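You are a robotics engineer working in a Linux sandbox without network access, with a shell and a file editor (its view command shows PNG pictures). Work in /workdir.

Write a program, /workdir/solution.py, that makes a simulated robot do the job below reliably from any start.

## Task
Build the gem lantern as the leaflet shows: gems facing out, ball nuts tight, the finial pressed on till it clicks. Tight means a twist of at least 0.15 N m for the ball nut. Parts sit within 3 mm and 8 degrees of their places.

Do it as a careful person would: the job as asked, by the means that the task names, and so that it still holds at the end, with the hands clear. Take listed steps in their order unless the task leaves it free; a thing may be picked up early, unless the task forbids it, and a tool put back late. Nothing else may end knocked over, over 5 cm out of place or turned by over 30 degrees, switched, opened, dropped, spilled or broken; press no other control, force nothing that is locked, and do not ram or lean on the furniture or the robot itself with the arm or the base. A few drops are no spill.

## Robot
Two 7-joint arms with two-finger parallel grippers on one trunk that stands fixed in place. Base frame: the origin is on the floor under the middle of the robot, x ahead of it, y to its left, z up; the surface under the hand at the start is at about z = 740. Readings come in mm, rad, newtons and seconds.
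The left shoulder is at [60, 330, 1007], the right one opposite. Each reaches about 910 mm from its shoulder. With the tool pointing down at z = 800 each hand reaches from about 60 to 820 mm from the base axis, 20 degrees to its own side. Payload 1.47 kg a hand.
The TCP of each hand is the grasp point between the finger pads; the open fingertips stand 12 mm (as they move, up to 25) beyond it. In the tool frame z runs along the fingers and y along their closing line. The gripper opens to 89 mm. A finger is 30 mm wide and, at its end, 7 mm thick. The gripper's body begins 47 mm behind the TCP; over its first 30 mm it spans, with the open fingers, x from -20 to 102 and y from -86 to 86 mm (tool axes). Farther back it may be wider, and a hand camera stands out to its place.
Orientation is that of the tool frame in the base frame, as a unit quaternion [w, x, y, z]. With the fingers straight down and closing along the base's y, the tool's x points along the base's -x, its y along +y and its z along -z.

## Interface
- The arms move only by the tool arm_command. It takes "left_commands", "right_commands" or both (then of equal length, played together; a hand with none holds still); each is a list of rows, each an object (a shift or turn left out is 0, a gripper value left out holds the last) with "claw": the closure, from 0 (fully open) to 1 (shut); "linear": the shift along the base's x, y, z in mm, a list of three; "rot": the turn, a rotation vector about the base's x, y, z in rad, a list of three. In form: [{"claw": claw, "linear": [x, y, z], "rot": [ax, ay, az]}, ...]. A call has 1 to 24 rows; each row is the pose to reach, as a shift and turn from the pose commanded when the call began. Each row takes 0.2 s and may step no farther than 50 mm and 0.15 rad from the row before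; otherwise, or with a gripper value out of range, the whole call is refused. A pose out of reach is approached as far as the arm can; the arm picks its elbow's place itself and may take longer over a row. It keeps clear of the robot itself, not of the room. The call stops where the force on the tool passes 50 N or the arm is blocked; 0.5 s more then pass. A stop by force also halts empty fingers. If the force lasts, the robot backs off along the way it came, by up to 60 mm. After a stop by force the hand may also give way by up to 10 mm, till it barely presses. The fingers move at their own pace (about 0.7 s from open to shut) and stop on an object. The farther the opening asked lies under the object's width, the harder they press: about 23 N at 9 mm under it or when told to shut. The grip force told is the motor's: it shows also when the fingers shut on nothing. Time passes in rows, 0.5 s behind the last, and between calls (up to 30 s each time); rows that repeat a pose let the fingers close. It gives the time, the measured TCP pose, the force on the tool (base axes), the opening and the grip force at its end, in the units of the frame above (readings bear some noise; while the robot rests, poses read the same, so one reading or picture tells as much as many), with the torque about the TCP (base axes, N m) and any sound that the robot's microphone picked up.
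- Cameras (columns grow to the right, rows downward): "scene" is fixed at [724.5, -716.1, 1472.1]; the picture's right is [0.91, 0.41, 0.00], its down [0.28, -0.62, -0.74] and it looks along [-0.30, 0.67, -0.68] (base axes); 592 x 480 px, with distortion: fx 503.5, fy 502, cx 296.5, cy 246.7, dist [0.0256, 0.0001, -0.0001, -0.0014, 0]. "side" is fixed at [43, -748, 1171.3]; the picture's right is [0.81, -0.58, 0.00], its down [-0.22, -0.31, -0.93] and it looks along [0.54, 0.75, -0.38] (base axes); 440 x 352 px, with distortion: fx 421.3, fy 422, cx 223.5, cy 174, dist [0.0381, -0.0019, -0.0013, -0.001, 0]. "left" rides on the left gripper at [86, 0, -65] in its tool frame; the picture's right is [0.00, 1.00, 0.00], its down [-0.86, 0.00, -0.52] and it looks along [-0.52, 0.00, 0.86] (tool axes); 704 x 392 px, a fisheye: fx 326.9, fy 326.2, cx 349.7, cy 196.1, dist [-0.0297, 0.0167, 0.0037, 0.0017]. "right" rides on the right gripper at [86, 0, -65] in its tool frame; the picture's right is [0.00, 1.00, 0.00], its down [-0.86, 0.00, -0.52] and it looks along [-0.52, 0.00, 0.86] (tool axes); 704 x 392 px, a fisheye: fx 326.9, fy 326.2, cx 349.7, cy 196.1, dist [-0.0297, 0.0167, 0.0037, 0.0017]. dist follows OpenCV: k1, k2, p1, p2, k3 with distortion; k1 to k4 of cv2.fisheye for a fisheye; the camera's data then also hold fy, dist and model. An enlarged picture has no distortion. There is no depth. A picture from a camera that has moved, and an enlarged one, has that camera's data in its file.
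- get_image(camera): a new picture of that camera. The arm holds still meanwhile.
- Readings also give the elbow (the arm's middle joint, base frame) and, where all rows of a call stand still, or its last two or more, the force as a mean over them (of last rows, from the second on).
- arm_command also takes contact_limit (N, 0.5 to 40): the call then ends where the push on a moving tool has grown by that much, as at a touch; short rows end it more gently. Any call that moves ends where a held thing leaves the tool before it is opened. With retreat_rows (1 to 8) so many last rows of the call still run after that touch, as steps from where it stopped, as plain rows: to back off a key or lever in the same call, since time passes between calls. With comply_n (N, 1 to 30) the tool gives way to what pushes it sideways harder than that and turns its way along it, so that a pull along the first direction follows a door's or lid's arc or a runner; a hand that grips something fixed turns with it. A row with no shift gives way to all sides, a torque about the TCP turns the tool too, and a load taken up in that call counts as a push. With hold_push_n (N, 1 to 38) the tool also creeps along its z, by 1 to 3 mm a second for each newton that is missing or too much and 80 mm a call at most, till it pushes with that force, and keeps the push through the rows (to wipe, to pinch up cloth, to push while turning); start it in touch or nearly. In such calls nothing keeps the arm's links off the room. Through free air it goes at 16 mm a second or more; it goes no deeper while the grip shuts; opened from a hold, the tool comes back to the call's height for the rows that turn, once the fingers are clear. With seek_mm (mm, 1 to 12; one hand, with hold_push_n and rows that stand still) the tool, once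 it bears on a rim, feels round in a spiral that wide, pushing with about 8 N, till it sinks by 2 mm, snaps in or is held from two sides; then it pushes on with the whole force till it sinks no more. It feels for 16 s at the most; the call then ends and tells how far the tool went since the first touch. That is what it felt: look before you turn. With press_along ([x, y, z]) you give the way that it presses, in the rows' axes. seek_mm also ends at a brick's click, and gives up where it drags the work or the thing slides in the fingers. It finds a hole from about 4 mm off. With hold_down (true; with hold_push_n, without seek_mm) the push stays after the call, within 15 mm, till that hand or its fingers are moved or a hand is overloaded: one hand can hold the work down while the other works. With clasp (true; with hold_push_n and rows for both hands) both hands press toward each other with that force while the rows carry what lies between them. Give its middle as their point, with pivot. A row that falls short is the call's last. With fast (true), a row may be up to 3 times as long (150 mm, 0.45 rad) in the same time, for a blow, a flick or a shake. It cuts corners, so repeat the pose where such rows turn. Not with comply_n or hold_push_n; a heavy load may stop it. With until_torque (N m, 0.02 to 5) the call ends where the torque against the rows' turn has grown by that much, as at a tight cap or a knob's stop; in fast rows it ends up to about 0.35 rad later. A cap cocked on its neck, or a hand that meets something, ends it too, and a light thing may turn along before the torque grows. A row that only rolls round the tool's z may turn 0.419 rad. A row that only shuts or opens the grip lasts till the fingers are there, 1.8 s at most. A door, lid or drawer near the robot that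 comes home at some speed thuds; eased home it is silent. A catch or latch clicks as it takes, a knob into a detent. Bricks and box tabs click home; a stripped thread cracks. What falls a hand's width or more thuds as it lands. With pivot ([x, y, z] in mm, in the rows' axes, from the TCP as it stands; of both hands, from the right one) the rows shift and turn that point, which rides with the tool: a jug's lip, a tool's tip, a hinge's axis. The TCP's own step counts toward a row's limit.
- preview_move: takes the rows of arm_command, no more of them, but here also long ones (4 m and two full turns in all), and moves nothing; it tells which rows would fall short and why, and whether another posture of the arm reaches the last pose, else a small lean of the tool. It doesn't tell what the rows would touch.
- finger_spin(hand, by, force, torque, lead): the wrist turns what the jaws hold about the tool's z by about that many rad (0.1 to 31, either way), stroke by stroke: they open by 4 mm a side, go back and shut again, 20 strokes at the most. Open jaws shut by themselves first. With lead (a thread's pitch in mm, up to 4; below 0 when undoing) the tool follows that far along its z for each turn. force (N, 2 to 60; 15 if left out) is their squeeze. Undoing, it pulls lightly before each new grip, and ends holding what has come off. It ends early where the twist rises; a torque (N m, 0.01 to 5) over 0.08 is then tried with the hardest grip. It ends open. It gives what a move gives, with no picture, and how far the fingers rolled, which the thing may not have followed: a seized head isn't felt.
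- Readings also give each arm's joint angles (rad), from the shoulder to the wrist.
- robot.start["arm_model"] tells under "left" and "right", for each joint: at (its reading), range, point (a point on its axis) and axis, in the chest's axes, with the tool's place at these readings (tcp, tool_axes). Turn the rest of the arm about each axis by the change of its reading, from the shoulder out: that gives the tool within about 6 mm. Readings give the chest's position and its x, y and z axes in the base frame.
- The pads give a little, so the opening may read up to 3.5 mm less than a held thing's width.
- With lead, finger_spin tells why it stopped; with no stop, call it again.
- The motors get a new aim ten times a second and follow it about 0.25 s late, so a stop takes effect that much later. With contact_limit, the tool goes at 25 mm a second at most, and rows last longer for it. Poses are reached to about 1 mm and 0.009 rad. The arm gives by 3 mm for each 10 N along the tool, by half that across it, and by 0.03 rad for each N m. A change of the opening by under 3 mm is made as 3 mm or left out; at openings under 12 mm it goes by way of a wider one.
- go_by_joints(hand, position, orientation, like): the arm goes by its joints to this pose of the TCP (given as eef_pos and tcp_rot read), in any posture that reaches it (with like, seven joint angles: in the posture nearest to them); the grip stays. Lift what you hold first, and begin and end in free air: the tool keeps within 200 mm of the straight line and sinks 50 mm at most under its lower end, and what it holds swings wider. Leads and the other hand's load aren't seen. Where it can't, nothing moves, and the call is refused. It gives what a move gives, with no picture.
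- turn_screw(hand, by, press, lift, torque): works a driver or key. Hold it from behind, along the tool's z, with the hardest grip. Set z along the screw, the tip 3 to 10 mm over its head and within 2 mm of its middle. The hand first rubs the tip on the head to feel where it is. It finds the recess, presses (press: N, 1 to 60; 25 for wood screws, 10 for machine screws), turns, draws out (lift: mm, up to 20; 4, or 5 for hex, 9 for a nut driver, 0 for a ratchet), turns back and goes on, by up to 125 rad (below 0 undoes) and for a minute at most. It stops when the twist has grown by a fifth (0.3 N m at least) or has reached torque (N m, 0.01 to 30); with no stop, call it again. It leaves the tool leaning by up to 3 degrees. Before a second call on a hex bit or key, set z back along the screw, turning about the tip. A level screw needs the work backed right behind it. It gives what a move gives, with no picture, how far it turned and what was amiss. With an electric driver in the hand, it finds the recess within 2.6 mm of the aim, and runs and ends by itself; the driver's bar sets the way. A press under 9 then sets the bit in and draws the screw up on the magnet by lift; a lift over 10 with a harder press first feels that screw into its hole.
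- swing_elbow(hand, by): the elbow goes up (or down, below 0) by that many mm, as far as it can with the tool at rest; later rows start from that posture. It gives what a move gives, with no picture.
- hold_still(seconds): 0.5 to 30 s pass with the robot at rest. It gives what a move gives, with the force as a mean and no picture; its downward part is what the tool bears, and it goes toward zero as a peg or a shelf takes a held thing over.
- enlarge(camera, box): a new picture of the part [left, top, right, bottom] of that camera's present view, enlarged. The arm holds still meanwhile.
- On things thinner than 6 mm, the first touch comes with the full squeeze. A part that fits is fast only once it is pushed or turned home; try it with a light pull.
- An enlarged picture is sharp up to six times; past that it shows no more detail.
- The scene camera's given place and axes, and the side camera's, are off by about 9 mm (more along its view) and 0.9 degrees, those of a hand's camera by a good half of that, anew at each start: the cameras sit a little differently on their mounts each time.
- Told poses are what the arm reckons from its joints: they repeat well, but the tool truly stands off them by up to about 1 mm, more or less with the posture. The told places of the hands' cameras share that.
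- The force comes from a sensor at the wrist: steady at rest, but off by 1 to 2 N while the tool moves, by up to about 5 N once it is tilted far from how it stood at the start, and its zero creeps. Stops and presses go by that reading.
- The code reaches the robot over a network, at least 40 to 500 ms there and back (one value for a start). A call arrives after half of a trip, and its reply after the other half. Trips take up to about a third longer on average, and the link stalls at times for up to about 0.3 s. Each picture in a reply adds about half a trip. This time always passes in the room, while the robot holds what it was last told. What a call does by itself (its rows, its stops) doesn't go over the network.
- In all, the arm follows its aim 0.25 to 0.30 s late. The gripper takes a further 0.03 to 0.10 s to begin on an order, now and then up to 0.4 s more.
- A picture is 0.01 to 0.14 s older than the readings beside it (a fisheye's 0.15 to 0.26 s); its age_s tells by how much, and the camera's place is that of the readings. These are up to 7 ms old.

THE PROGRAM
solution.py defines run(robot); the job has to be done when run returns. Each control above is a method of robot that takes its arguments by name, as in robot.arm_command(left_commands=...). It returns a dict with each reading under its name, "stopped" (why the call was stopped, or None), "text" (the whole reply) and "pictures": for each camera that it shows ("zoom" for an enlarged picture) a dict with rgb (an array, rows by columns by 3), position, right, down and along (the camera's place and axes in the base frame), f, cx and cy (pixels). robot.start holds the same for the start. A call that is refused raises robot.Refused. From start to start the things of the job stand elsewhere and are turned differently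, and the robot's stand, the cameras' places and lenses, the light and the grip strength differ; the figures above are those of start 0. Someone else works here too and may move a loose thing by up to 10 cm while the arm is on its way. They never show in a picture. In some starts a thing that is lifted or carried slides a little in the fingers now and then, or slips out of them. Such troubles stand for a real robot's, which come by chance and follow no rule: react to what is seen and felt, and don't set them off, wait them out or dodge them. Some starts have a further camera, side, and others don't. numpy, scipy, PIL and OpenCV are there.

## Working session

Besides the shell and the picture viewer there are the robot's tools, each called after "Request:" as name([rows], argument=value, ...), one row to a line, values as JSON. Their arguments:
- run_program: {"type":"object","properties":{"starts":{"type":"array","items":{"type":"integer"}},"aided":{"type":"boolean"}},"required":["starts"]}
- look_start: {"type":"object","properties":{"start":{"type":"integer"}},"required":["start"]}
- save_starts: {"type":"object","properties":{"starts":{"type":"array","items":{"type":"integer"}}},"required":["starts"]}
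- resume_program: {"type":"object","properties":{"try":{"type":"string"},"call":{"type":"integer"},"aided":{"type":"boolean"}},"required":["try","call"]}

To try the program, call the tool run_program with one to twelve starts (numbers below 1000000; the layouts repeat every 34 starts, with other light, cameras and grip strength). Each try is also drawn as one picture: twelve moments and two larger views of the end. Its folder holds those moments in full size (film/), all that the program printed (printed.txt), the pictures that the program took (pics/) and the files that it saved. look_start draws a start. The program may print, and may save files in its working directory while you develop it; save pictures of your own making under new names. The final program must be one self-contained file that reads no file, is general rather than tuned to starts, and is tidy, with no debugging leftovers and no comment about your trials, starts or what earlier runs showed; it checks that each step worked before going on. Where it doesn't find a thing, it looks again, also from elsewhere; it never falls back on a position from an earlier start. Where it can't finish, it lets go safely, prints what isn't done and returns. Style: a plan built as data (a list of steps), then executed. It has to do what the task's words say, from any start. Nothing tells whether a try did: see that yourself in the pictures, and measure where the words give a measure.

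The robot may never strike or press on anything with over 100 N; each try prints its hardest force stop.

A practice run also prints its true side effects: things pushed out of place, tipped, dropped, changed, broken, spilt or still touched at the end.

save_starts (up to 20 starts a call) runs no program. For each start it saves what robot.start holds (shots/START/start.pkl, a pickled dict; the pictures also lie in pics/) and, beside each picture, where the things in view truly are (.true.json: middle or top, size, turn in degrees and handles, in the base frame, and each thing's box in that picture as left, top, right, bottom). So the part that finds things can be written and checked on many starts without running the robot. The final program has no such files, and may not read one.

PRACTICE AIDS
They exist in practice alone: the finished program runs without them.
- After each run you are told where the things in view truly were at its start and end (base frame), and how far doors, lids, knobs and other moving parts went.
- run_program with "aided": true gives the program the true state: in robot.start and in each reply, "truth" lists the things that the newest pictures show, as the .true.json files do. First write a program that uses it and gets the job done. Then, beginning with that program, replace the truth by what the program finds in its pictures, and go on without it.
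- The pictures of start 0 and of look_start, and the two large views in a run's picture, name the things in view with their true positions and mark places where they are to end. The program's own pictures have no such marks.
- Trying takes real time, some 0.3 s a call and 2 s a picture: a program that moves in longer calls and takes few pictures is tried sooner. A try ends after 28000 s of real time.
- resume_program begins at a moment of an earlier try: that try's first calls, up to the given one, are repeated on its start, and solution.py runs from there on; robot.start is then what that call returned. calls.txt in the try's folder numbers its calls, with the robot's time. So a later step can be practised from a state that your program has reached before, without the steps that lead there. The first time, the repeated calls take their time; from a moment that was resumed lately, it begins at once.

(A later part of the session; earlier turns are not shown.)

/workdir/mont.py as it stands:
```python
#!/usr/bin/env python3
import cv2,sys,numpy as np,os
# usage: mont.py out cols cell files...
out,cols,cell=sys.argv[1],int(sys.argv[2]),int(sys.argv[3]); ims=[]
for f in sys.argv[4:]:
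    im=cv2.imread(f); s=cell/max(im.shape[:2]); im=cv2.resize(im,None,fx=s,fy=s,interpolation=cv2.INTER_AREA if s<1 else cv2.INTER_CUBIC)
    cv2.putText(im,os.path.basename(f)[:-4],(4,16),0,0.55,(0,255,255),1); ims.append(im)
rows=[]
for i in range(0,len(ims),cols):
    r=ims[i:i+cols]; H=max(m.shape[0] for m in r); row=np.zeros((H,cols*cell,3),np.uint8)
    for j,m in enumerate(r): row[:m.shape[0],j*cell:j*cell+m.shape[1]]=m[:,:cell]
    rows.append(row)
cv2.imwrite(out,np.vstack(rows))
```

Request:
run_program(starts=[477,481,484,487,490,493,496,500,503,506], aided=true)

```text
start 477: the program ran to its end; ended at 3223 s after 1290 calls; force stops 0; side effects: none; picture: runs/041_start477/film.png
truly, at the start (base frame, mm): lantern base middle [625.0, 169.0, 804.0], turned -176.0 degrees; grooved post middle [555.0, 433.0, 802.0], turned -65.0 degrees; gem pane middle [559.0, 309.0, 793.0], turned -90.0 degrees; grooved post middle [601.0, 455.0, 802.0], turned -65.0 degrees; gem pane middle [607.0, 309.0, 793.0], turned -90.0 degrees; grooved post middle [648.0, 477.0, 802.0], turned -65.0 degrees; gem pane middle [703.0, 308.0, 793.0], turned -90.0 degrees; grooved post middle [695.0, 499.0, 802.0], turned -65.0 degrees; gem pane middle [655.0, 308.0, 793.0], turned -90.0 degrees; votive holder middle [588.0, -3.0, 756.0], turned 104.0 degrees; votive candle middle [673.0, 55.0, 779.0], turned 56.0 degrees; lantern top middle [444.0, 85.0, 749.0], turned -105.0 degrees; lantern dome middle [429.0, -126.0, 762.0], turned -103.0 degrees; ball nut middle [792.0, -137.0, 752.0], turned 97.0 degrees; ball nut middle [507.0, -128.0, 752.0], turned 19.0 degrees; ball nut middle [630.0, -268.0, 752.0], turned 41.0 degrees
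truly, at the end (base frame, mm): lantern base middle [626.0, 169.0, 804.0], turned -177.0 degrees; grooved post middle [668.0, 216.0, 804.0], turned 3.0 degrees; gem pane middle [624.0, 214.0, 805.0], turned -177.0 degrees; grooved post middle [579.0, 211.0, 804.0], turned -88.0 degrees; gem pane middle [581.0, 167.0, 805.0], turned -87.0 degrees; grooved post middle [584.0, 123.0, 804.0], turned -90.0 degrees; gem pane middle [628.0, 123.0, 805.0], turned 3.0 degrees; grooved post middle [672.0, 127.0, 804.0], turned -87.0 degrees; gem pane middle [671.0, 171.0, 805.0], turned 93.0 degrees; votive holder middle [625.0, 170.0, 774.0], turned 122.0 degrees; votive candle middle [625.0, 170.0, 801.0], turned -127.0 degrees; lantern top middle [626.0, 169.0, 863.0], turned -87.0 degrees; lantern dome middle [627.0, 169.0, 887.0], turned -75.0 degrees; ball nut middle [584.0, 123.0, 871.0], turned 67.0 degrees; ball nut middle [668.0, 215.0, 871.0], turned 39.0 degrees; ball nut middle [672.0, 127.0, 871.0], turned -130.0 degrees
While trying to fit a candle: the candle slipped out of the fingers.
While trying to fit a top: the top slipped out of the fingers.
While trying to fit a nut: the nut slipped out of the fingers.
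While trying to fit a nut: the nut slipped out of the fingers.
While trying to fit a dome: the dome slipped out of the fingers.
The lantern is built.

start 481: the program ran to its end; ended at 2726 s after 1411 calls; force stops 0; side effects: ln pane on the floor; picture: runs/041_start481/film.png
truly, at the start (base frame, mm): lantern base middle [422.0, 86.0, 804.0], turned -179.0 degrees; grooved post middle [507.0, 442.0, 802.0], turned -109.0 degrees; gem pane middle [427.0, 267.0, 793.0], turned -88.0 degrees; grooved post middle [556.0, 425.0, 802.0], turned -109.0 degrees; gem pane middle [475.0, 268.0, 793.0], turned -88.0 degrees; grooved post middle [605.0, 407.0, 802.0], turned -109.0 degrees; gem pane middle [571.0, 271.0, 793.0], turned -88.0 degrees; grooved post middle [654.0, 390.0, 802.0], turned -109.0 degrees; gem pane middle [523.0, 270.0, 793.0], turned -88.0 degrees; votive holder middle [621.0, 10.0, 756.0], turned -164.0 degrees; votive candle middle [583.0, -217.0, 779.0], turned 83.0 degrees; lantern top middle [434.0, -53.0, 749.0], turned 178.0 degrees; lantern dome middle [378.0, -349.0, 762.0], turned 43.0 degrees; ball nut middle [456.0, -245.0, 752.0], turned -122.0 degrees; ball nut middle [587.0, -86.0, 752.0], turned -152.0 degrees; ball nut middle [392.0, -188.0, 752.0], turned -160.0 degrees
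truly, at the end (base frame, mm): lantern base middle [422.0, 86.0, 804.0], turned -179.0 degrees; grooved post middle [377.0, 129.0, 804.0], turned -176.0 degrees; gem pane middle [374.0, 680.0, 3.0], turned -58.0 degrees; grooved post middle [466.0, 42.0, 804.0], turned -178.0 degrees; gem pane middle [377.0, 85.0, 805.0], turned -89.0 degrees; grooved post middle [465.0, 130.0, 804.0], turned -88.0 degrees; gem pane middle [422.0, 131.0, 805.0], turned -180.0 degrees; grooved post middle [378.0, 41.0, 804.0], turned -179.0 degrees; gem pane middle [467.0, 86.0, 805.0], turned 91.0 degrees; votive holder middle [423.0, 86.0, 774.0], turned -164.0 degrees; votive candle middle [423.0, 86.0, 801.0], turned -54.0 degrees; lantern top middle [434.0, -53.0, 749.0], turned 178.0 degrees; lantern dome middle [378.0, -349.0, 762.0], turned 43.0 degrees; ball nut middle [456.0, -245.0, 752.0], turned -122.0 degrees; ball nut middle [587.0, -86.0, 752.0], turned -152.0 degrees; ball nut middle [392.0, -188.0, 752.0], turned -160.0 degrees
While trying to fit a candle: the candle slipped out of the fingers.
While trying to fit a candle: the fingers did not close on the candle.
While trying to fit a post: the post slipped out of the fingers.
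While trying to fit a post: the fingers met something on their way to the post.
While trying to fit a post: the post slipped out of the fingers.
While trying to fit a pane: the pane slipped out of the fingers.
While trying to fit a pane: the pane is no longer where it was.
While trying to fit a pane: the pane is no longer where it was.
While trying to fit a pane: the pane is no longer where it was.
While trying to fit a pane: the pane is no longer where it was.
While trying to fit a pane: the pane is no longer where it was.
While trying to fit a pane: the pane is no longer where it was.
While trying to fit a pane: the pane is no longer where it was.
While trying to fit a pane: the pane is no longer where it was.
While trying to fit a pane: the pane is no longer where it was.
While trying to fit a pane: the pane is no longer where it was.
While trying to fit a pane: the pane is no longer where it was.
Not done: fit a pane; fit a top; fit a nut; tighten a nut; fit a nut; tighten a nut; fit a nut; tighten a nut; fit a nut; tighten a nut; fit a dome; fit a finial; press home a finial

start 484: the program ran to its end; ended at 2655 s after 1144 calls; force stops 0; side effects: none; picture: runs/041_start484/film.png
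truly, at the start (base frame, mm): lantern base middle [626.0, 157.0, 804.0], turned 71.0 degrees; grooved post middle [397.0, 465.0, 802.0], turned -85.0 degrees; gem pane middle [392.0, 338.0, 793.0], turned -97.0 degrees; grooved post middle [449.0, 469.0, 802.0], turned -85.0 degrees; gem pane middle [440.0, 332.0, 793.0], turned -97.0 degrees; grooved post middle [500.0, 474.0, 802.0], turned -85.0 degrees; gem pane middle [535.0, 321.0, 793.0], turned -97.0 degrees; grooved post middle [552.0, 478.0, 802.0], turned -85.0 degrees; gem pane middle [488.0, 327.0, 793.0], turned -97.0 degrees; votive holder middle [655.0, -106.0, 756.0], turned -143.0 degrees; votive candle middle [755.0, -269.0, 779.0], turned -6.0 degrees; lantern top middle [466.0, 127.0, 749.0], turned -2.0 degrees; lantern dome middle [730.0, -199.0, 762.0], turned -8.0 degrees; ball nut middle [736.0, -77.0, 752.0], turned -3.0 degrees; ball nut middle [594.0, -253.0, 752.0], turned -27.0 degrees; ball nut middle [460.0, -177.0, 752.0], turned 154.0 degrees
truly, at the end (base frame, mm): lantern base middle [626.0, 157.0, 804.0], turned 72.0 degrees; grooved post middle [681.0, 185.0, 804.0], turned -107.0 degrees; gem pane middle [583.0, 171.0, 805.0], turned -108.0 degrees; grooved post middle [654.0, 102.0, 804.0], turned -20.0 degrees; gem pane middle [640.0, 200.0, 805.0], turned 162.0 degrees; grooved post middle [570.0, 129.0, 804.0], turned -16.0 degrees; gem pane middle [670.0, 143.0, 805.0], turned -108.0 degrees; grooved post middle [598.0, 213.0, 804.0], turned -21.0 degrees; gem pane middle [612.0, 115.0, 805.0], turned -18.0 degrees; votive holder middle [626.0, 158.0, 774.0], turned -71.0 degrees; votive candle middle [626.0, 157.0, 801.0], turned 36.0 degrees; lantern top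 middle [627.0, 158.0, 863.0], turned 72.0 degrees; lantern dome middle [626.0, 157.0, 887.0], turned 19.0 degrees; ball nut middle [681.0, 185.0, 871.0], turned 28.0 degrees; ball nut middle [570.0, 129.0, 871.0], turned -27.0 degrees; ball nut middle [598.0, 213.0, 871.0], turned -171.0 degrees
While trying to fit a pane: the pane slipped out of the fingers.
While trying to fit a finial: the finial slipped out of the fingers.
The lantern is built.

start 487: the program ran to its end; ended at 2884 s after 1288 calls; force stops 0; side effects: none; picture: runs/041_start487/film.png
truly, at the start (base frame, mm): lantern base middle [657.0, 104.0, 804.0], turned 10.0 degrees; grooved post middle [456.0, 373.0, 802.0], turned -77.0 degrees; gem pane middle [553.0, 263.0, 793.0], turned -99.0 degrees; grooved post middle [506.0, 384.0, 802.0], turned -77.0 degrees; gem pane middle [600.0, 255.0, 793.0], turned -99.0 degrees; grooved post middle [556.0, 396.0, 802.0], turned -77.0 degrees; gem pane middle [695.0, 240.0, 793.0], turned -99.0 degrees; grooved post middle [607.0, 408.0, 802.0], turned -77.0 degrees; gem pane middle [647.0, 247.0, 793.0], turned -99.0 degrees; votive holder middle [664.0, -179.0, 756.0], turned 135.0 degrees; votive candle middle [666.0, -46.0, 779.0], turned -88.0 degrees; lantern top middle [496.0, 6.0, 749.0], turned -20.0 degrees; lantern dome middle [576.0, -171.0, 762.0], turned -152.0 degrees; ball nut middle [442.0, -193.0, 752.0], turned -158.0 degrees; ball nut middle [420.0, -139.0, 752.0], turned -169.0 degrees; ball nut middle [387.0, -311.0, 752.0], turned -17.0 degrees
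truly, at the end (base frame, mm): lantern base middle [621.0, 117.0, 804.0], turned 8.0 degrees; grooved post middle [659.0, 166.0, 804.0], turned -82.0 degrees; gem pane middle [627.0, 71.0, 805.0], turned 8.0 degrees; grooved post middle [572.0, 154.0, 804.0], turned -82.0 degrees; gem pane middle [576.0, 110.0, 805.0], turned -83.0 degrees; grooved post middle [583.0, 67.0, 804.0], turned -83.0 degrees; gem pane middle [616.0, 161.0, 805.0], turned -172.0 degrees; grooved post middle [671.0, 79.0, 804.0], turned -81.0 degrees; gem pane middle [667.0, 122.0, 805.0], turned 97.0 degrees; votive holder middle [622.0, 117.0, 774.0], turned -158.0 degrees; votive candle middle [622.0, 117.0, 801.0], turned -80.0 degrees; lantern top middle [621.0, 117.0, 863.0], turned 7.0 degrees; lantern dome middle [622.0, 116.0, 887.0], turned -83.0 degrees; ball nut middle [571.0, 155.0, 871.0], turned -158.0 degrees; ball nut middle [659.0, 167.0, 871.0], turned -130.0 degrees; ball nut middle [583.0, 67.0, 871.0], turned -36.0 degrees
While trying to fit a post: the post slipped out of the fingers.
While trying to fit a pane: the pane slipped out of the fingers.
While trying to fit a nut: the nut slipped out of the fingers.
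While trying to fit a nut: the nut is no longer where it was.
While trying to fit a nut: the nut slipped out of the fingers.
The lantern is built.

start 490: the program ran to its end; ended at 4382 s after 2013 calls; force stops 0; side effects: none; picture: runs/041_start490/film.png
truly, at the start (base frame, mm): lantern base middle [502.0, 159.0, 804.0], turned 91.0 degrees; grooved post middle [481.0, 462.0, 802.0], turned -94.0 degrees; gem pane middle [449.0, 346.0, 793.0], turned -93.0 degrees; grooved post middle [532.0, 459.0, 802.0], turned -94.0 degrees; gem pane middle [497.0, 343.0, 793.0], turned -93.0 degrees; grooved post middle [584.0, 455.0, 802.0], turned -94.0 degrees; gem pane middle [593.0, 339.0, 793.0], turned -93.0 degrees; grooved post middle [636.0, 452.0, 802.0], turned -94.0 degrees; gem pane middle [545.0, 341.0, 793.0], turned -93.0 degrees; votive holder middle [374.0, 27.0, 756.0], turned 7.0 degrees; votive candle middle [499.0, -211.0, 779.0], turned 40.0 degrees; lantern top middle [497.0, -50.0, 749.0], turned -140.0 degrees; lantern dome middle [586.0, -234.0, 762.0], turned 165.0 degrees; ball nut middle [475.0, -312.0, 752.0], turned -67.0 degrees; ball nut middle [431.0, -276.0, 752.0], turned 175.0 degrees; ball nut middle [597.0, -307.0, 752.0], turned 172.0 degrees
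truly, at the end (base frame, mm): lantern base middle [503.0, 157.0, 804.0], turned 91.0 degrees; grooved post middle [460.0, 112.0, 804.0], turned -91.0 degrees; gem pane middle [503.0, 202.0, 805.0], turned -179.0 degrees; grooved post middle [459.0, 200.0, 804.0], turned -89.0 degrees; gem pane middle [458.0, 156.0, 805.0], turned -90.0 degrees; grooved post middle [547.0, 202.0, 804.0], turned -89.0 degrees; gem pane middle [504.0, 111.0, 805.0], turned 1.0 degrees; grooved post middle [548.0, 113.0, 804.0], turned -89.0 degrees; gem pane middle [549.0, 157.0, 805.0], turned 91.0 degrees; votive holder middle [504.0, 157.0, 774.0], turned 22.0 degrees; votive candle middle [504.0, 157.0, 801.0], turned 71.0 degrees; lantern top middle [504.0, 157.0, 863.0], turned -89.0 degrees; lantern dome middle [504.0, 156.0, 887.0], turned -180.0 degrees; ball nut middle [548.0, 114.0, 871.0], turned 120.0 degrees; ball nut middle [547.0, 202.0, 871.0], turned -124.0 degrees; ball nut middle [459.0, 201.0, 871.0], turned 159.0 degrees
While trying to fit a pane: the pane slipped out of the fingers.
While trying to fit a nut: the nut slipped out of the fingers.
While trying to fit a nut: no nut can be taken to its place.
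While trying to fit a nut: no nut can be taken to its place.
While trying to fit a nut: no nut can be taken to its place.
While trying to fit a nut: no nut can be taken to its place.
While trying to fit a nut: no nut can be taken to its place.
While trying to fit a nut: the nut is no longer where it was.
The lantern is built.

start 493: the program ran to its end; ended at 3024 s after 1391 calls; force stops 0; side effects: none; picture: runs/041_start493/film.png
truly, at the start (base frame, mm): lantern base middle [445.0, 54.0, 804.0], turned -162.0 degrees; grooved post middle [412.0, 436.0, 802.0], turned -86.0 degrees; gem pane middle [407.0, 339.0, 793.0], turned -115.0 degrees; grooved post middle [463.0, 439.0, 802.0], turned -86.0 degrees; gem pane middle [450.0, 319.0, 793.0], turned -115.0 degrees; grooved post middle [515.0, 443.0, 802.0], turned -86.0 degrees; gem pane middle [537.0, 278.0, 793.0], turned -115.0 degrees; grooved post middle [567.0, 447.0, 802.0], turned -86.0 degrees; gem pane middle [494.0, 298.0, 793.0], turned -115.0 degrees; votive holder middle [660.0, 115.0, 756.0], turned 75.0 degrees; votive candle middle [638.0, -3.0, 779.0], turned -31.0 degrees; lantern top middle [389.0, -126.0, 749.0], turned 84.0 degrees; lantern dome middle [576.0, 144.0, 762.0], turned -37.0 degrees; ball nut middle [459.0, -261.0, 752.0], turned -107.0 degrees; ball nut middle [607.0, -194.0, 752.0], turned -59.0 degrees; ball nut middle [589.0, -297.0, 752.0], turned 1.0 degrees
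truly, at the end (base frame, mm): lantern base middle [447.0, 55.0, 804.0], turned -162.0 degrees; grooved post middle [392.0, 83.0, 804.0], turned -163.0 degrees; gem pane middle [434.0, 97.0, 805.0], turned -162.0 degrees; grooved post middle [503.0, 26.0, 804.0], turned 109.0 degrees; gem pane middle [491.0, 68.0, 805.0], turned 107.0 degrees; grooved post middle [418.0, -1.0, 804.0], turned -74.0 degrees; gem pane middle [461.0, 11.0, 805.0], turned 18.0 degrees; grooved post middle [476.0, 110.0, 804.0], turned -72.0 degrees; gem pane middle [404.0, 41.0, 805.0], turned -72.0 degrees; votive holder middle [448.0, 54.0, 774.0], turned 63.0 degrees; votive candle middle [448.0, 54.0, 801.0], turned -29.0 degrees; lantern top middle [447.0, 55.0, 863.0], turned 108.0 degrees; lantern dome middle [448.0, 54.0, 887.0], turned -34.0 degrees; ball nut middle [502.0, 26.0, 871.0], turned -52.0 degrees; ball nut middle [392.0, 83.0, 871.0], turned -72.0 degrees; ball nut middle [476.0, 110.0, 871.0], turned -6.0 degrees
While trying to fit a post: the post slipped out of the fingers.
While trying to fit a top: the top slipped out of the fingers.
While trying to fit a nut: the nut slipped out of the fingers.
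While trying to fit a nut: the nut is no longer where it was.
While trying to fit a finial: the finial slipped out of the fingers.
The lantern is built.

start 496: the program ran to its end; ended at 3687 s after 1691 calls; force stops 0; side effects: none; picture: runs/041_start496/film.png
truly, at the start (base frame, mm): lantern base middle [666.0, 94.0, 804.0], turned 111.0 degrees; grooved post middle [541.0, 386.0, 802.0], turned -81.0 degrees; gem pane middle [405.0, 194.0, 793.0], turned -61.0 degrees; grooved post middle [592.0, 394.0, 802.0], turned -81.0 degrees; gem pane middle [447.0, 217.0, 793.0], turned -61.0 degrees; grooved post middle [644.0, 402.0, 802.0], turned -81.0 degrees; gem pane middle [531.0, 262.0, 793.0], turned -61.0 degrees; grooved post middle [695.0, 410.0, 802.0], turned -81.0 degrees; gem pane middle [489.0, 240.0, 793.0], turned -61.0 degrees; votive holder middle [482.0, -183.0, 756.0], turned 109.0 degrees; votive candle middle [614.0, -53.0, 779.0], turned 77.0 degrees; lantern top middle [458.0, -14.0, 749.0], turned 40.0 degrees; lantern dome middle [714.0, -146.0, 762.0], turned 94.0 degrees; ball nut middle [640.0, -277.0, 752.0], turned -112.0 degrees; ball nut middle [398.0, -285.0, 752.0], turned 8.0 degrees; ball nut middle [625.0, -150.0, 752.0], turned 164.0 degrees
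truly, at the end (base frame, mm): lantern base middle [625.0, 129.0, 804.0], turned 110.0 degrees; grooved post middle [651.0, 186.0, 804.0], turned 21.0 degrees; gem pane middle [642.0, 86.0, 805.0], turned 20.0 degrees; grooved post middle [569.0, 155.0, 804.0], turned -159.0 degrees; gem pane middle [583.0, 113.0, 805.0], turned -70.0 degrees; grooved post middle [599.0, 73.0, 804.0], turned -72.0 degrees; gem pane middle [610.0, 171.0, 805.0], turned -160.0 degrees; grooved post middle [682.0, 103.0, 804.0], turned -69.0 degrees; gem pane middle [669.0, 144.0, 805.0], turned 110.0 degrees; votive holder middle [626.0, 129.0, 774.0], turned 145.0 degrees; votive candle middle [626.0, 128.0, 801.0], turned 97.0 degrees; lantern top middle [626.0, 129.0, 863.0], turned 110.0 degrees; lantern dome middle [626.0, 128.0, 887.0], turned 114.0 degrees; ball nut middle [599.0, 72.0, 871.0], turned -137.0 degrees; ball nut middle [569.0, 155.0, 871.0], turned 47.0 degrees; ball nut middle [682.0, 103.0, 871.0], turned -144.0 degrees
While trying to fit a pane: the pane slipped out of the fingers.
While trying to fit a pane: the pane's gems are on its other side.
While trying to fit a pane: the pane slipped out of the fingers.
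While trying to fit a top: the top is no longer where it was.
While trying to fit a nut: the nut slipped out of the fingers.
While trying to fit a finial: the finial slipped out of the fingers.
The lantern is built.

start 500: the program ran to its end; ended at 2578 s after 1069 calls; force stops 0; side effects: none; picture: runs/041_start500/film.png
truly, at the start (base frame, mm): lantern base middle [639.0, 18.0, 804.0], turned 13.0 degrees; grooved post middle [562.0, 334.0, 802.0], turned -104.0 degrees; gem pane middle [486.0, 181.0, 793.0], turned -88.0 degrees; grooved post middle [612.0, 321.0, 802.0], turned -104.0 degrees; gem pane middle [534.0, 183.0, 793.0], turned -88.0 degrees; grooved post middle [662.0, 308.0, 802.0], turned -104.0 degrees; gem pane middle [630.0, 186.0, 793.0], turned -88.0 degrees; grooved post middle [712.0, 295.0, 802.0], turned -104.0 degrees; gem pane middle [582.0, 184.0, 793.0], turned -88.0 degrees; votive holder middle [698.0, -160.0, 756.0], turned -149.0 degrees; votive candle middle [460.0, -28.0, 779.0], turned -150.0 degrees; lantern top middle [505.0, -251.0, 749.0], turned 76.0 degrees; lantern dome middle [574.0, -404.0, 762.0], turned -18.0 degrees; ball nut middle [617.0, -300.0, 752.0], turned -143.0 degrees; ball nut middle [486.0, -406.0, 752.0], turned -171.0 degrees; ball nut middle [545.0, -135.0, 752.0], turned -34.0 degrees
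truly, at the end (base frame, mm): lantern base middle [591.0, 41.0, 804.0], turned 13.0 degrees; grooved post middle [538.0, 73.0, 804.0], turned -78.0 degrees; gem pane middle [602.0, -4.0, 805.0], turned 13.0 degrees; grooved post middle [624.0, 94.0, 804.0], turned -76.0 degrees; gem pane middle [547.0, 30.0, 805.0], turned -76.0 degrees; grooved post middle [558.0, -12.0, 804.0], turned -79.0 degrees; gem pane middle [581.0, 84.0, 805.0], turned -167.0 degrees; grooved post middle [644.0, 8.0, 804.0], turned -166.0 degrees; gem pane middle [635.0, 51.0, 805.0], turned 104.0 degrees; votive holder middle [591.0, 41.0, 774.0], turned -135.0 degrees; votive candle middle [591.0, 41.0, 801.0], turned -121.0 degrees; lantern top middle [591.0, 40.0, 863.0], turned 103.0 degrees; lantern dome middle [591.0, 40.0, 887.0], turned -18.0 degrees; ball nut middle [558.0, -12.0, 871.0], turned -161.0 degrees; ball nut middle [538.0, 73.0, 871.0], turned -168.0 degrees; ball nut middle [624.0, 94.0, 871.0], turned 2.0 degrees
While trying to fit a nut: the nut slipped out of the fingers.
While trying to fit a nut: the nut is no longer where it was.
While trying to fit a dome: the dome slipped out of the fingers.
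The lantern is built.

start 503: the program ran to its end; ended at 3052 s after 1294 calls; force stops 0; side effects: none; picture: runs/041_start503/film.png
truly, at the start (base frame, mm): lantern base middle [575.0, 42.0, 804.0], turned -92.0 degrees; grooved post middle [410.0, 388.0, 802.0], turned -126.0 degrees; gem pane middle [607.0, 268.0, 793.0], turned -96.0 degrees; grooved post middle [452.0, 358.0, 802.0], turned -126.0 degrees; gem pane middle [654.0, 264.0, 793.0], turned -96.0 degrees; grooved post middle [494.0, 327.0, 802.0], turned -126.0 degrees; gem pane middle [750.0, 254.0, 793.0], turned -96.0 degrees; grooved post middle [536.0, 297.0, 802.0], turned -126.0 degrees; gem pane middle [702.0, 259.0, 793.0], turned -96.0 degrees; votive holder middle [437.0, 147.0, 756.0], turned -129.0 degrees; votive candle middle [433.0, -267.0, 779.0], turned -176.0 degrees; lantern top middle [471.0, -143.0, 749.0], turned -80.0 degrees; lantern dome middle [669.0, -135.0, 762.0], turned 175.0 degrees; ball nut middle [576.0, -122.0, 752.0], turned -85.0 degrees; ball nut middle [482.0, -245.0, 752.0], turned 68.0 degrees; ball nut middle [611.0, -181.0, 752.0], turned -88.0 degrees
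truly, at the end (base frame, mm): lantern base middle [576.0, 42.0, 804.0], turned -93.0 degrees; grooved post middle [622.0, 83.0, 804.0], turned 177.0 degrees; gem pane middle [531.0, 44.0, 805.0], turned -93.0 degrees; grooved post middle [617.0, -5.0, 804.0], turned -94.0 degrees; gem pane middle [573.0, -4.0, 805.0], turned -3.0 degrees; grooved post middle [529.0, 0.0, 804.0], turned -94.0 degrees; gem pane middle [622.0, 39.0, 805.0], turned 87.0 degrees; grooved post middle [535.0, 88.0, 804.0], turned -93.0 degrees; gem pane middle [579.0, 86.0, 805.0], turned -3.0 degrees; votive holder middle [576.0, 42.0, 774.0], turned -134.0 degrees; votive candle middle [577.0, 42.0, 801.0], turned -150.0 degrees; lantern top middle [576.0, 42.0, 863.0], turned -3.0 degrees; lantern dome middle [577.0, 43.0, 887.0], turned 172.0 degrees; ball nut middle [534.0, 88.0, 871.0], turned -116.0 degrees; ball nut middle [622.0, 83.0, 871.0], turned -94.0 degrees; ball nut middle [529.0, 1.0, 871.0], turned -135.0 degrees
While trying to fit a pane: the pane slipped out of the fingers.
While trying to fit a nut: the nut slipped out of the fingers.
While trying to fit a finial: the finial slipped out of the fingers.
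The lantern is built.

start 506: the program ran to its end; ended at 2762 s after 1138 calls; force stops 0; side effects: none; picture: runs/041_start506/film.png
truly, at the start (base frame, mm): lantern base middle [705.0, 149.0, 804.0], turned 49.0 degrees; grooved post middle [579.0, 493.0, 802.0], turned -92.0 degrees; gem pane middle [608.0, 332.0, 793.0], turned -90.0 degrees; grooved post middle [631.0, 491.0, 802.0], turned -92.0 degrees; gem pane middle [656.0, 332.0, 793.0], turned -90.0 degrees; grooved post middle [683.0, 489.0, 802.0], turned -92.0 degrees; gem pane middle [752.0, 331.0, 793.0], turned -90.0 degrees; grooved post middle [735.0, 487.0, 802.0], turned -92.0 degrees; gem pane middle [704.0, 332.0, 793.0], turned -90.0 degrees; votive holder middle [589.0, -215.0, 756.0], turned 28.0 degrees; votive candle middle [680.0, 20.0, 779.0], turned -120.0 degrees; lantern top middle [525.0, -61.0, 749.0], turned -177.0 degrees; lantern dome middle [655.0, -57.0, 762.0], turned 80.0 degrees; ball nut middle [823.0, -61.0, 752.0], turned -3.0 degrees; ball nut middle [843.0, -13.0, 752.0], turned -25.0 degrees; ball nut middle [762.0, -228.0, 752.0], turned 157.0 degrees
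truly, at the end (base frame, mm): lantern base middle [644.0, 183.0, 804.0], turned 49.0 degrees; grooved post middle [640.0, 244.0, 804.0], turned -131.0 degrees; gem pane middle [610.0, 212.0, 805.0], turned -131.0 degrees; grooved post middle [582.0, 178.0, 804.0], turned -44.0 degrees; gem pane middle [614.0, 148.0, 805.0], turned -41.0 degrees; grooved post middle [648.0, 121.0, 804.0], turned -43.0 degrees; gem pane middle [679.0, 152.0, 805.0], turned 49.0 degrees; grooved post middle [706.0, 187.0, 804.0], turned -39.0 degrees; gem pane middle [674.0, 216.0, 805.0], turned 139.0 degrees; votive holder middle [645.0, 182.0, 774.0], turned 79.0 degrees; votive candle middle [645.0, 182.0, 801.0], turned -100.0 degrees; lantern top middle [645.0, 182.0, 863.0], turned -131.0 degrees; lantern dome middle [646.0, 182.0, 887.0], turned 150.0 degrees; ball nut middle [706.0, 187.0, 871.0], turned 116.0 degrees; ball nut middle [648.0, 120.0, 871.0], turned -67.0 degrees; ball nut middle [582.0, 178.0, 871.0], turned 154.0 degrees
While trying to fit a pane: the pane met something above its place.
While trying to fit a nut: the nut slipped out of the fingers.
While trying to fit a nut: the nut slipped out of the fingers.
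While trying to fit a nut: the nut slipped out of the fingers.
The lantern is built.
```

```bash
cd /workdir; grep -h 'DROP pane' runs/041_*/notes.txt | tr '\n' ';'; echo; grep -n 'TROUBLE.*pane slipped' -B9 runs/041_start481/notes.txt | cut -c1-170; echo; n=$(grep -n 'DROP nut' runs/041_start490/notes.txt | head -1 | cut -d: -f1); sed -n "$n,+75p" runs/041_start490/notes.txt | grep -v '^rests\|^ side\|^spin' | cut -c1-150
```

```text
DROP pane 13 [424.6  99.7 969.6];DROP pane 16 [590.7 247.9 969.6];DROP pane 1 [554.8 263.2 969.4];DROP pane 16 [548.2 275.7 969.6];DROP pane 1 [487.6 239.6 969.1];DROP pane 10 [532.5 134.7 969.3];DROP pane 3 [699.5 252.8 969.4];
243-STEP 12 807 fit_part 432
244-plan pane 1.77 ('left', 6, 0) None
245- side [0, 0, 0, 0, 0, 0, 0, 0, 0]
246-see pane left [430.56 267.73 746.13] [ 0.78 -0.92  0.13] 2.81 0.94 d073
247- gems True 0.37
248-see pane left [430.66 267.67 746.29] [ 0.1  -0.05  0.16] 3.0 0.91 d074
249- grip 5.5 [ 0.3 -0.1 -0.5] 27.2 3.32
250- weight 0.6
251-DROP pane 13 [424.6  99.7 969.6]
252:TROUBLE 1555.6 the pane slipped out of the fingers 

DROP nut 13 [518.7 -83.7 920.5]
TROUBLE 1452.9 the nut slipped out of the fingers 
nut [((0.9), (0.91), [567.0, -190.0], 0), ((0.53), (0.9), [570.0, -194.0], 180), ((0.55), (0.85), [570.0, -194.0], 158), ((0.61), (0.84), [556.0, -182
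plan nut 2.09 ('right', 22.4, 0) None
see nut right [ 596.7  -308.22  740.  ] [-0.57  0.79  0.  ] 0.0 0.99 d079
see nut right [ 596.54 -307.82  739.96] [-0.16  0.4  -0.04] 0.0 0.99 d080
 grip 22.8 [ 0.8 -0.4  0.1] 24.4 0.34
 inland 46.0 [ 42.1  101.63]
 align [ 1.01  0.3  -1.08  0.07 -0.15 -0.32  0.19  0.12 -0.22 -0.    0.01  0.4  -2.18 -1.7  -0.46] [0.88 0.   0.86 0.83] d081
 close [ 0.04  0.15 -0.97  0.    0.    0.02  0.16 -0.07 -0.04  0.    0.    0.01 -2.1  -0.55 -0.1 ] [0.98 0.   0.99 0.86] d082
  down nut [0. 0.] [-0.4   0.71  4.97] [-1.2  1.2  2.1]
see nut right [459.32 201.78 863.22] [-0.51  0.47 -0.76] 0.0 0.97 d083
STEP 17 779 tighten 270
see nut left [460.34 202.99 863.97] [0.51 1.68 0.  ] 0.0 1.0 d084
see nut left [460.31 203.05 864.21] [-0.03  0.06  0.24] 0.0 0.98 d085
see nut left [460.37 203.   862.31] [ 0.06 -0.06  0.  ] 0.0 1.0 d086
see nut left [459.75 202.86 862.13] [-0.62 -0.14 -0.18] 0.0 1.0 d087
see nut left [459.96 202.81 860.23] [ 0.21 -0.05  0.  ] 0.0 0.96 d088
see nut left [459.87 202.8  860.56] [-0.09 -0.01  0.33] 0.0 0.96 d089
see nut left [459.79 202.9  858.85] [-0.09  0.1  -0.15] 0.0 1.0 d090
 nut z [-0.04  1.59 -0.15]
STEP 18 818 fit_part 274
plan nut 1.52 ('right', 22.4, 0) None
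see nut right [ 718.82 -321.88  740.  ] [-1.27  0.58  0.  ] 0.0 0.97 d091
see nut right [ 718.64 -321.85  739.57] [-0.18  0.03 -0.43] 0.0 0.97 d092
 grip 22.8 [ 0.9 -0.9  0.2] 26.1 0.26
 inland 30.0 [-61.23 147.82]
 align [-0.97  0.12 -1.14  0.08  0.09  0.02 -1.3  -0.08  0.34 -0.01  0.01  0.68 -1.53 -2.65 -1.5 ] [0.85 0.8  0.69 0.79] d093
 close [ 0.26  0.15 -0.88  0.    0.   -0.02  0.21  0.07 -0.16 -0.01  0.    0.   -1.33 -2.25 -0.94] [0.92 0.86 0.93 0.87] d094
  down nut [0. 0.] [-0.29  0.15  5.07] [-1.6 -2.1  2.3]
see nut right [459.94 113.41 863.1 ] [-0.36 -0.03 -0.97] 0.0 0.93 d095
STEP 19 854 tighten 281
see nut right [459.06 113.75 861.57] [-1.24  0.31 -2.5 ] 0.0 0.95 d096
see nut right [460.19 114.24 863.6 ] [1.13 0.49 2.02] 0.0 0.97 d097
see nut right [459.64 114.03 861.7 ] [-0.55 -0.21  0.  ] 0.0 0.97 d098
see nut right [459.42 113.89 861.62] [-0.22 -0.15 -0.08] 0.0 0.99 d099
see nut right [459.53 113.47 859.72] [ 0.11 -0.42  0.  ] 0.0 0.96 d100
see nut right [458.39 113.21 859.16] [-1.14 -0.25 -0.56] 0.0 1.0 d101
see nut right [459.08 112.88 858.21] [ 0.69 -0.33 -0.79] 0.0 0.99 d102
 nut z [-1.22 -0.56 -0.79]
STEP 20 889 fit_part 285
plan nut 4.47 ('right', 22.4, 15) None
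examined [ 565.38 -188.77  751.57] 158.0 d103
plan nut 37.72 ('left', 22.4, 45) (array([432.,  -6.]), 90)
see nut left [ 569.7  -192.87  763.16] [ 2.   -0.04  0.  ] 158.0 0.93 d104
see nut left [ 569.51 -192.99  764.07] [-0.19 -0.11  0.91] 158.0 0.98 d105
 grip 22.4 [ 0.1 -1.  -0.2] 25.9 45.01
 inland 166.0 []
 set nut [ 0.2  -0.44  1.22]
plan nut 32.43 ('left', 22.4, 0) (array([450., -92.]), 90)
examined [438.43   3.82 751.33] 90.0 d106
plan nut 32.44 ('left', 22.4, 0) (array([456., -94.]), 90)
see nut left [438.2   -8.77 751.33] [-0.09 -0.08  0.  ] 90.0 0.98 d107
see nut left [438.19  -8.72 751.31] [-0.01  0.05 -0.02] 90.0 0.98 d108
 grip 21.9 [-0.1  0.5  1.1] 23.5 0.51
 inland 86.0 [60.  0.]
 set nut [ 0.5  -0.1   0.18]
plan nut 32.42 ('left', 22.4, 0) (array([426.,   4.]), 90)
examined [456.43 -82.55 751.35] 90.0 d109
plan nut 32.42 ('left', 22.4, 0) (array([426.,   4.]), 90)
see nut left [456.28 -95.01 751.35] [-0.16  0.04  0.  ] 90.0 0.98 d110
```

```bash
cd /workdir; grep -n 'TROUBLE.*met something' -B8 -A6 runs/041_start506/notes.txt | cut -c1-190; grep -n 'TROUBLE.*top is no' -B3 -A4 runs/041_start496/notes.txt | cut -c1-170; for r in 487 493 500; do grep  'TROUBLE.*nut is no longer' -B3 -A1 runs/041_start$r/notes.txt | cut -c1-190; done; grep -n 'did not close\|fingers met' -B4 runs/041_start481/notes.txt | cut -c1-150; cat tmp/t4.py | head -30
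```

```text
95- side [0, 0, 0, 0, 0, 0, 0, 0, 0]
96-see pane left [611.4  331.5  746.09] [1.74 0.44 0.09] 2.17 0.9 d037
97- gems True 0.32
98-see pane left [611.29 331.66 746.56] [-0.1   0.16  0.47] 2.24 0.91 d038
99- grip 5.7 [-0.1 -0.3  0.3] 26.4 2.45
100- weight 0.7
101- align [ 0.44  0.21  0.26  0.14  0.05  0.15  0.83 -0.69  6.69  0.39  0.51  0.    0.81 -0.59  0.49] [0.5  0.53 0.75 0.9 ] d039
102- align [ 0.12 -0.24  0.49  0.13  0.05 -0.01  0.13 -0.11 -0.04  0.27  0.4   0.    0.91 -0.8   0.72] [0.53 0.51 0.74 0.89] d040
103:TROUBLE 612.5 the pane met something above its place 
104-plan pane 1.97 ('left', 6, 1) None
105- align [ 0.01  0.11  0.37  0.12  0.04  0.01 -0.09  0.05  4.64  0.18  0.12  0.    0.91 -0.99  0.83] [0.55 0.55 0.76 0.89] d041
106- align [-0.26  0.45  0.02  0.11  0.04  0.01  0.15 -0.1  15.   -0.03 -0.22  0.    0.63 -0.56  0.51] [0.6  0.78 0.75 0.9 ] d042
107- align [ 0.22 -0.33  0.36  0.13  0.05 -0.    0.53 -0.27  1.75 -0.42 -0.67  0.    0.9  -0.78  0.73] [0.72 0.87 0.75 0.9 ] d043
108- close [-0.13  0.23  0.41  0.    0.   -0.04 -0.18 -0.24 -0.05 -0.06 -0.02  0.    0.68  0.26  0.34] [0.8  0.94 0.82 0.97] d044
109-  down pane [0. 0.] [ 0.96 -0.27  0.25] [-0.4 -0.2  2.4]
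201- side [0, 0, 0, 0, 0, 0, 0, 0, 0, 0, 0, 0, 0, 0, 0, 0, 0, 0]
202-rests top [(0, (0.13)), (0, (0.13))]
203-examined [457.97 -16.1  749.5 ] 0.0 d067
204:TROUBLE 1553.2 the top is no longer where it was 
205-top [((0.13), 0.6, [455.0, -10.0], 0), ((0.95), (0.84), [441.0, -36.0], 0)]
206-plan top 0.36 ('left', 56.2, 0) None
207- side [0, 0, 0, 0, 0, 0, 0, 0, 0, 0, 0, 0, 0, 0, 0, 0, 0, 0]
208-rests top [(0, (0.84)), (0, (0.42))]
examined [ 483.67 -191.41  753.17] 0.0 d081
plan nut 1.45 ('left', 22.4, 0) None
see nut left [ 473.58 -181.21  740.67] [-10.09  10.2    0.  ] 0.0 0.21 d082
TROUBLE 1505.3 the nut is no longer where it was 
dome [((0.94), 0.6, [577.0, -171.0], 0), ((0.43), (1.0), [569.0, -163.0], 142), ((0.94), (0.98), [577.0, -171.0], 0)]
STEP 18 977 fit_part 311
plan nut 3.78 ('left', 22.4, 15) None
see nut left [724.63  17.36 740.  ] [-4.73 -7.94  0.  ] 0.0 0.01 d097
TROUBLE 2037.2 the nut is no longer where it was 
nut [((0.88), (0.91), [711.0, 101.0], 0), ((0.68), (0.9), [709.0, 102.0], 180), ((0.5), (0.83), [712.0, 104.0], 158), ((0.52), (0.8), [704.0, 91.0], 90)]
examined [431.2  -75.69 752.53] 0.0 d065
plan nut 1.1 ('left', 22.4, 0) None
see nut left [438.43 -85.81 740.03] [  7.23 -10.12   0.  ] 0.0 0.05 d066
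TROUBLE 1109.5 the nut is no longer where it was 
dome [((0.93), 0.6, [572.0, -405.0], 0), ((0.37), (0.98), [565.0, -410.0], 142), ((0.93), (0.98), [572.0, -405.0], 0)]
52- side [0, 1, 1, 1, 1, 1, 1, 0, 0, 1, 1, 1, 1, 0, 0]
53-see candle left [552.38 -57.82 757.54] [0.13 0.29 0.  ] 90.0 0.54 d012
54-see candle left [552.42 -57.82 757.65] [ 0.04 -0.    0.11] 90.0 0.55 d013
55- grip 25.5 [0.3 0.6 0. ] 0.1 45.08
56:TROUBLE 374.5 the fingers did not close on the candle 
--
160-examined [572.13 488.69 749.15] 90.19 d044
161-plan post 12.11 ('left', 18, 35) (array([ 560., -196.]), 0)
162- side [0, 0, 0, 0, 0, 0, 0, 0, 0, 0, 0, 0, 0, 0, 0, 0, 0, 0]
163-see post left [556.59 441.34 749.53] [0.29 0.08 0.22] 90.29 0.54 d045
164:TROUBLE 1048.1 the fingers met something on their way to the post 
from ld import *
import time
np.set_printoptions(precision=0,suppress=True)
for d in sys.argv[1:]:
    R=Run(d); start=R.log[0][2]
    class Rob: pass
    Rob.start={**start,'pictures':{c:dict(p,rgb=np.zeros(p['rgb'],np.uint8)) for c,p in start['pictures'].items()}}
    b=S.Builder(Rob()); S._restore(b,R.step(1)[1]); b.scene.map_table()
    for k in (3,4,13,14,16,18,20,22,23):
        S._restore(b,R.step(k)[1]); seat=S.PLAN[k][2][0]
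        g,stop=S.next_transfer(b.hands,seat,b.scene); h=g.hand; n=h.name
        h.readings[n+'_eef_pos']=g.tool[:3,3]; h.readings[n+'_tcp_rot']=np.roll(Rotation.from_matrix(g.tool[:3,:3]).as_quat(),1); h.readings[n+'_gripper_width']=g.width
        j=list(h.joints); j[6]=np.radians(h.winding(g.tool)-180)*h.roll_sense; h.readings[n+'_joint angles']=j
        h.grasp=g; g.taken_at=h.pose; seat=stop or seat
        _,spin=S.best_setting(g,seat,b.scene,S.Room(b.scene.cover(g.thing)))
        goal=S.shift(z=seat.hover)@b.scene.place(seat)@S.turn(z=spin)@S.inverse(g.in_hand); t0=time.time()
        goals=b.route(h,goal)
        print(d[-3:],seat.kind.name,n,'stop' if stop else '',g.tool[:3,3],int(b.scene.inland[S.cells(g.thing.middle)]),*[f[:3,3] for f in goals],round(time.time()-t0,1)); h.grasp=None
```

```bash
cd /workdir; python3 mont.py tmp/m.png 3 500 runs/041_start487/d081.jpg runs/041_start487/d082.jpg runs/041_start481/d013.jpg runs/041_start500/d065.jpg runs/041_start500/d066.jpg runs/041_start481/d045.jpg; grep  'TROUBLE.*nut is no longer' -B7 -A7 runs/041_start500/notes.txt | grep -v '^rests\|^ side' | cut -c1-150;  grep  'TROUBLE.*nut is no longer' -B7 -A7 runs/041_start487/notes.txt | grep '^nut' | cut -c1-150; sed -n 44,51p runs/041_start481/notes.txt | cut -c1-420
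```

```text
 set nut [ 0.5  -0.3  -0.32]
plan nut 1.1 ('left', 22.4, 0) None
examined [431.2  -75.69 752.53] 0.0 d065
plan nut 1.1 ('left', 22.4, 0) None
see nut left [438.43 -85.81 740.03] [  7.23 -10.12   0.  ] 0.0 0.05 d066
TROUBLE 1109.5 the nut is no longer where it was 
dome [((0.93), 0.6, [572.0, -405.0], 0), ((0.37), (0.98), [565.0, -410.0], 142), ((0.93), (0.98), [572.0, -405.0], 0)]
finial [((0.73), 0.6, [392.0, -206.0], 90), ((0.73), (0.93), [392.0, -206.0], 90), ((0.49), (0.92), [382.0, -241.0], 90)]
nut [((0.94), 0.6, [485.0, -407.0], 0), ((0.7), (0.95), [485.0, -407.0], 180), ((0.95), (0.95), [485.0, -407.0], 0), ((0.97), (0.94), [616.0, -301.0],
nut [((0.7), (0.95), [485.0, -407.0], 180), ((0.95), (0.95), [485.0, -407.0], 0), ((0.56), (0.91), [484.0, -407.0], 158)]
nut [((0.94), (0.89), [608.0, -144.0], 0), ((0.72), (0.88), [607.0, -144.0], 180)]
nut [((0.96), (0.81), [422.0, -1.0], 0), ((0.77), (0.81), [420.0, 0.0], 180)]
plan nut 1.17 ('left', 22.4, 0) None
nut [((0.98), (0.96), [484.0, -192.0], 0), ((0.71), (0.96), [483.0, -192.0], 180)]
nut [((0.98), 0.6, [387.0, -311.0], 0), ((0.98), (1.0), [387.0, -311.0], 0), ((0.65), (0.99), [388.0, -311.0], 180), ((0.96), (0.99), [712.0, -239.0],
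nut [((0.95), 0.6, [712.0, -239.0], 0), ((0.96), (0.99), [712.0, -239.0], 0), ((0.67), (0.98), [711.0, -239.0], 180), ((0.96), (0.97), [408.0, -168.0]
nut [((0.96), (0.97), [408.0, -168.0], 0), ((0.73), (0.97), [407.0, -168.0], 180)]
 grip 35.7 [-0.2  0.1  0.4] 23.1 0.0
 inland 87.68 [-55.43 -22.96]
 set candle [-0.2   0.4  -0.22]
plan candle 10.31 ('left', 36, 55) (array([586., 114.]), 0)
 side [0, 0, 0, 0, 0, 0, 0, 0, 0, 0, 0, 0, 0, 0, 0, 0, 0, 0]
rests candle [(90, (0.98)), (0, (0.4)), (90, (0.98)), (90, (0.3)), (90, (0.38)), (90, (0.31)), (90, (0.52)), (90, (0.24)), (90, (0.37)), (90, (0.27)), (90, (0.92))]
examined [551.86 -19.61 757.54] 90.0 d011
plan candle 10.34 ('left', 36, 45) (array([586., 114.]), 0)
```

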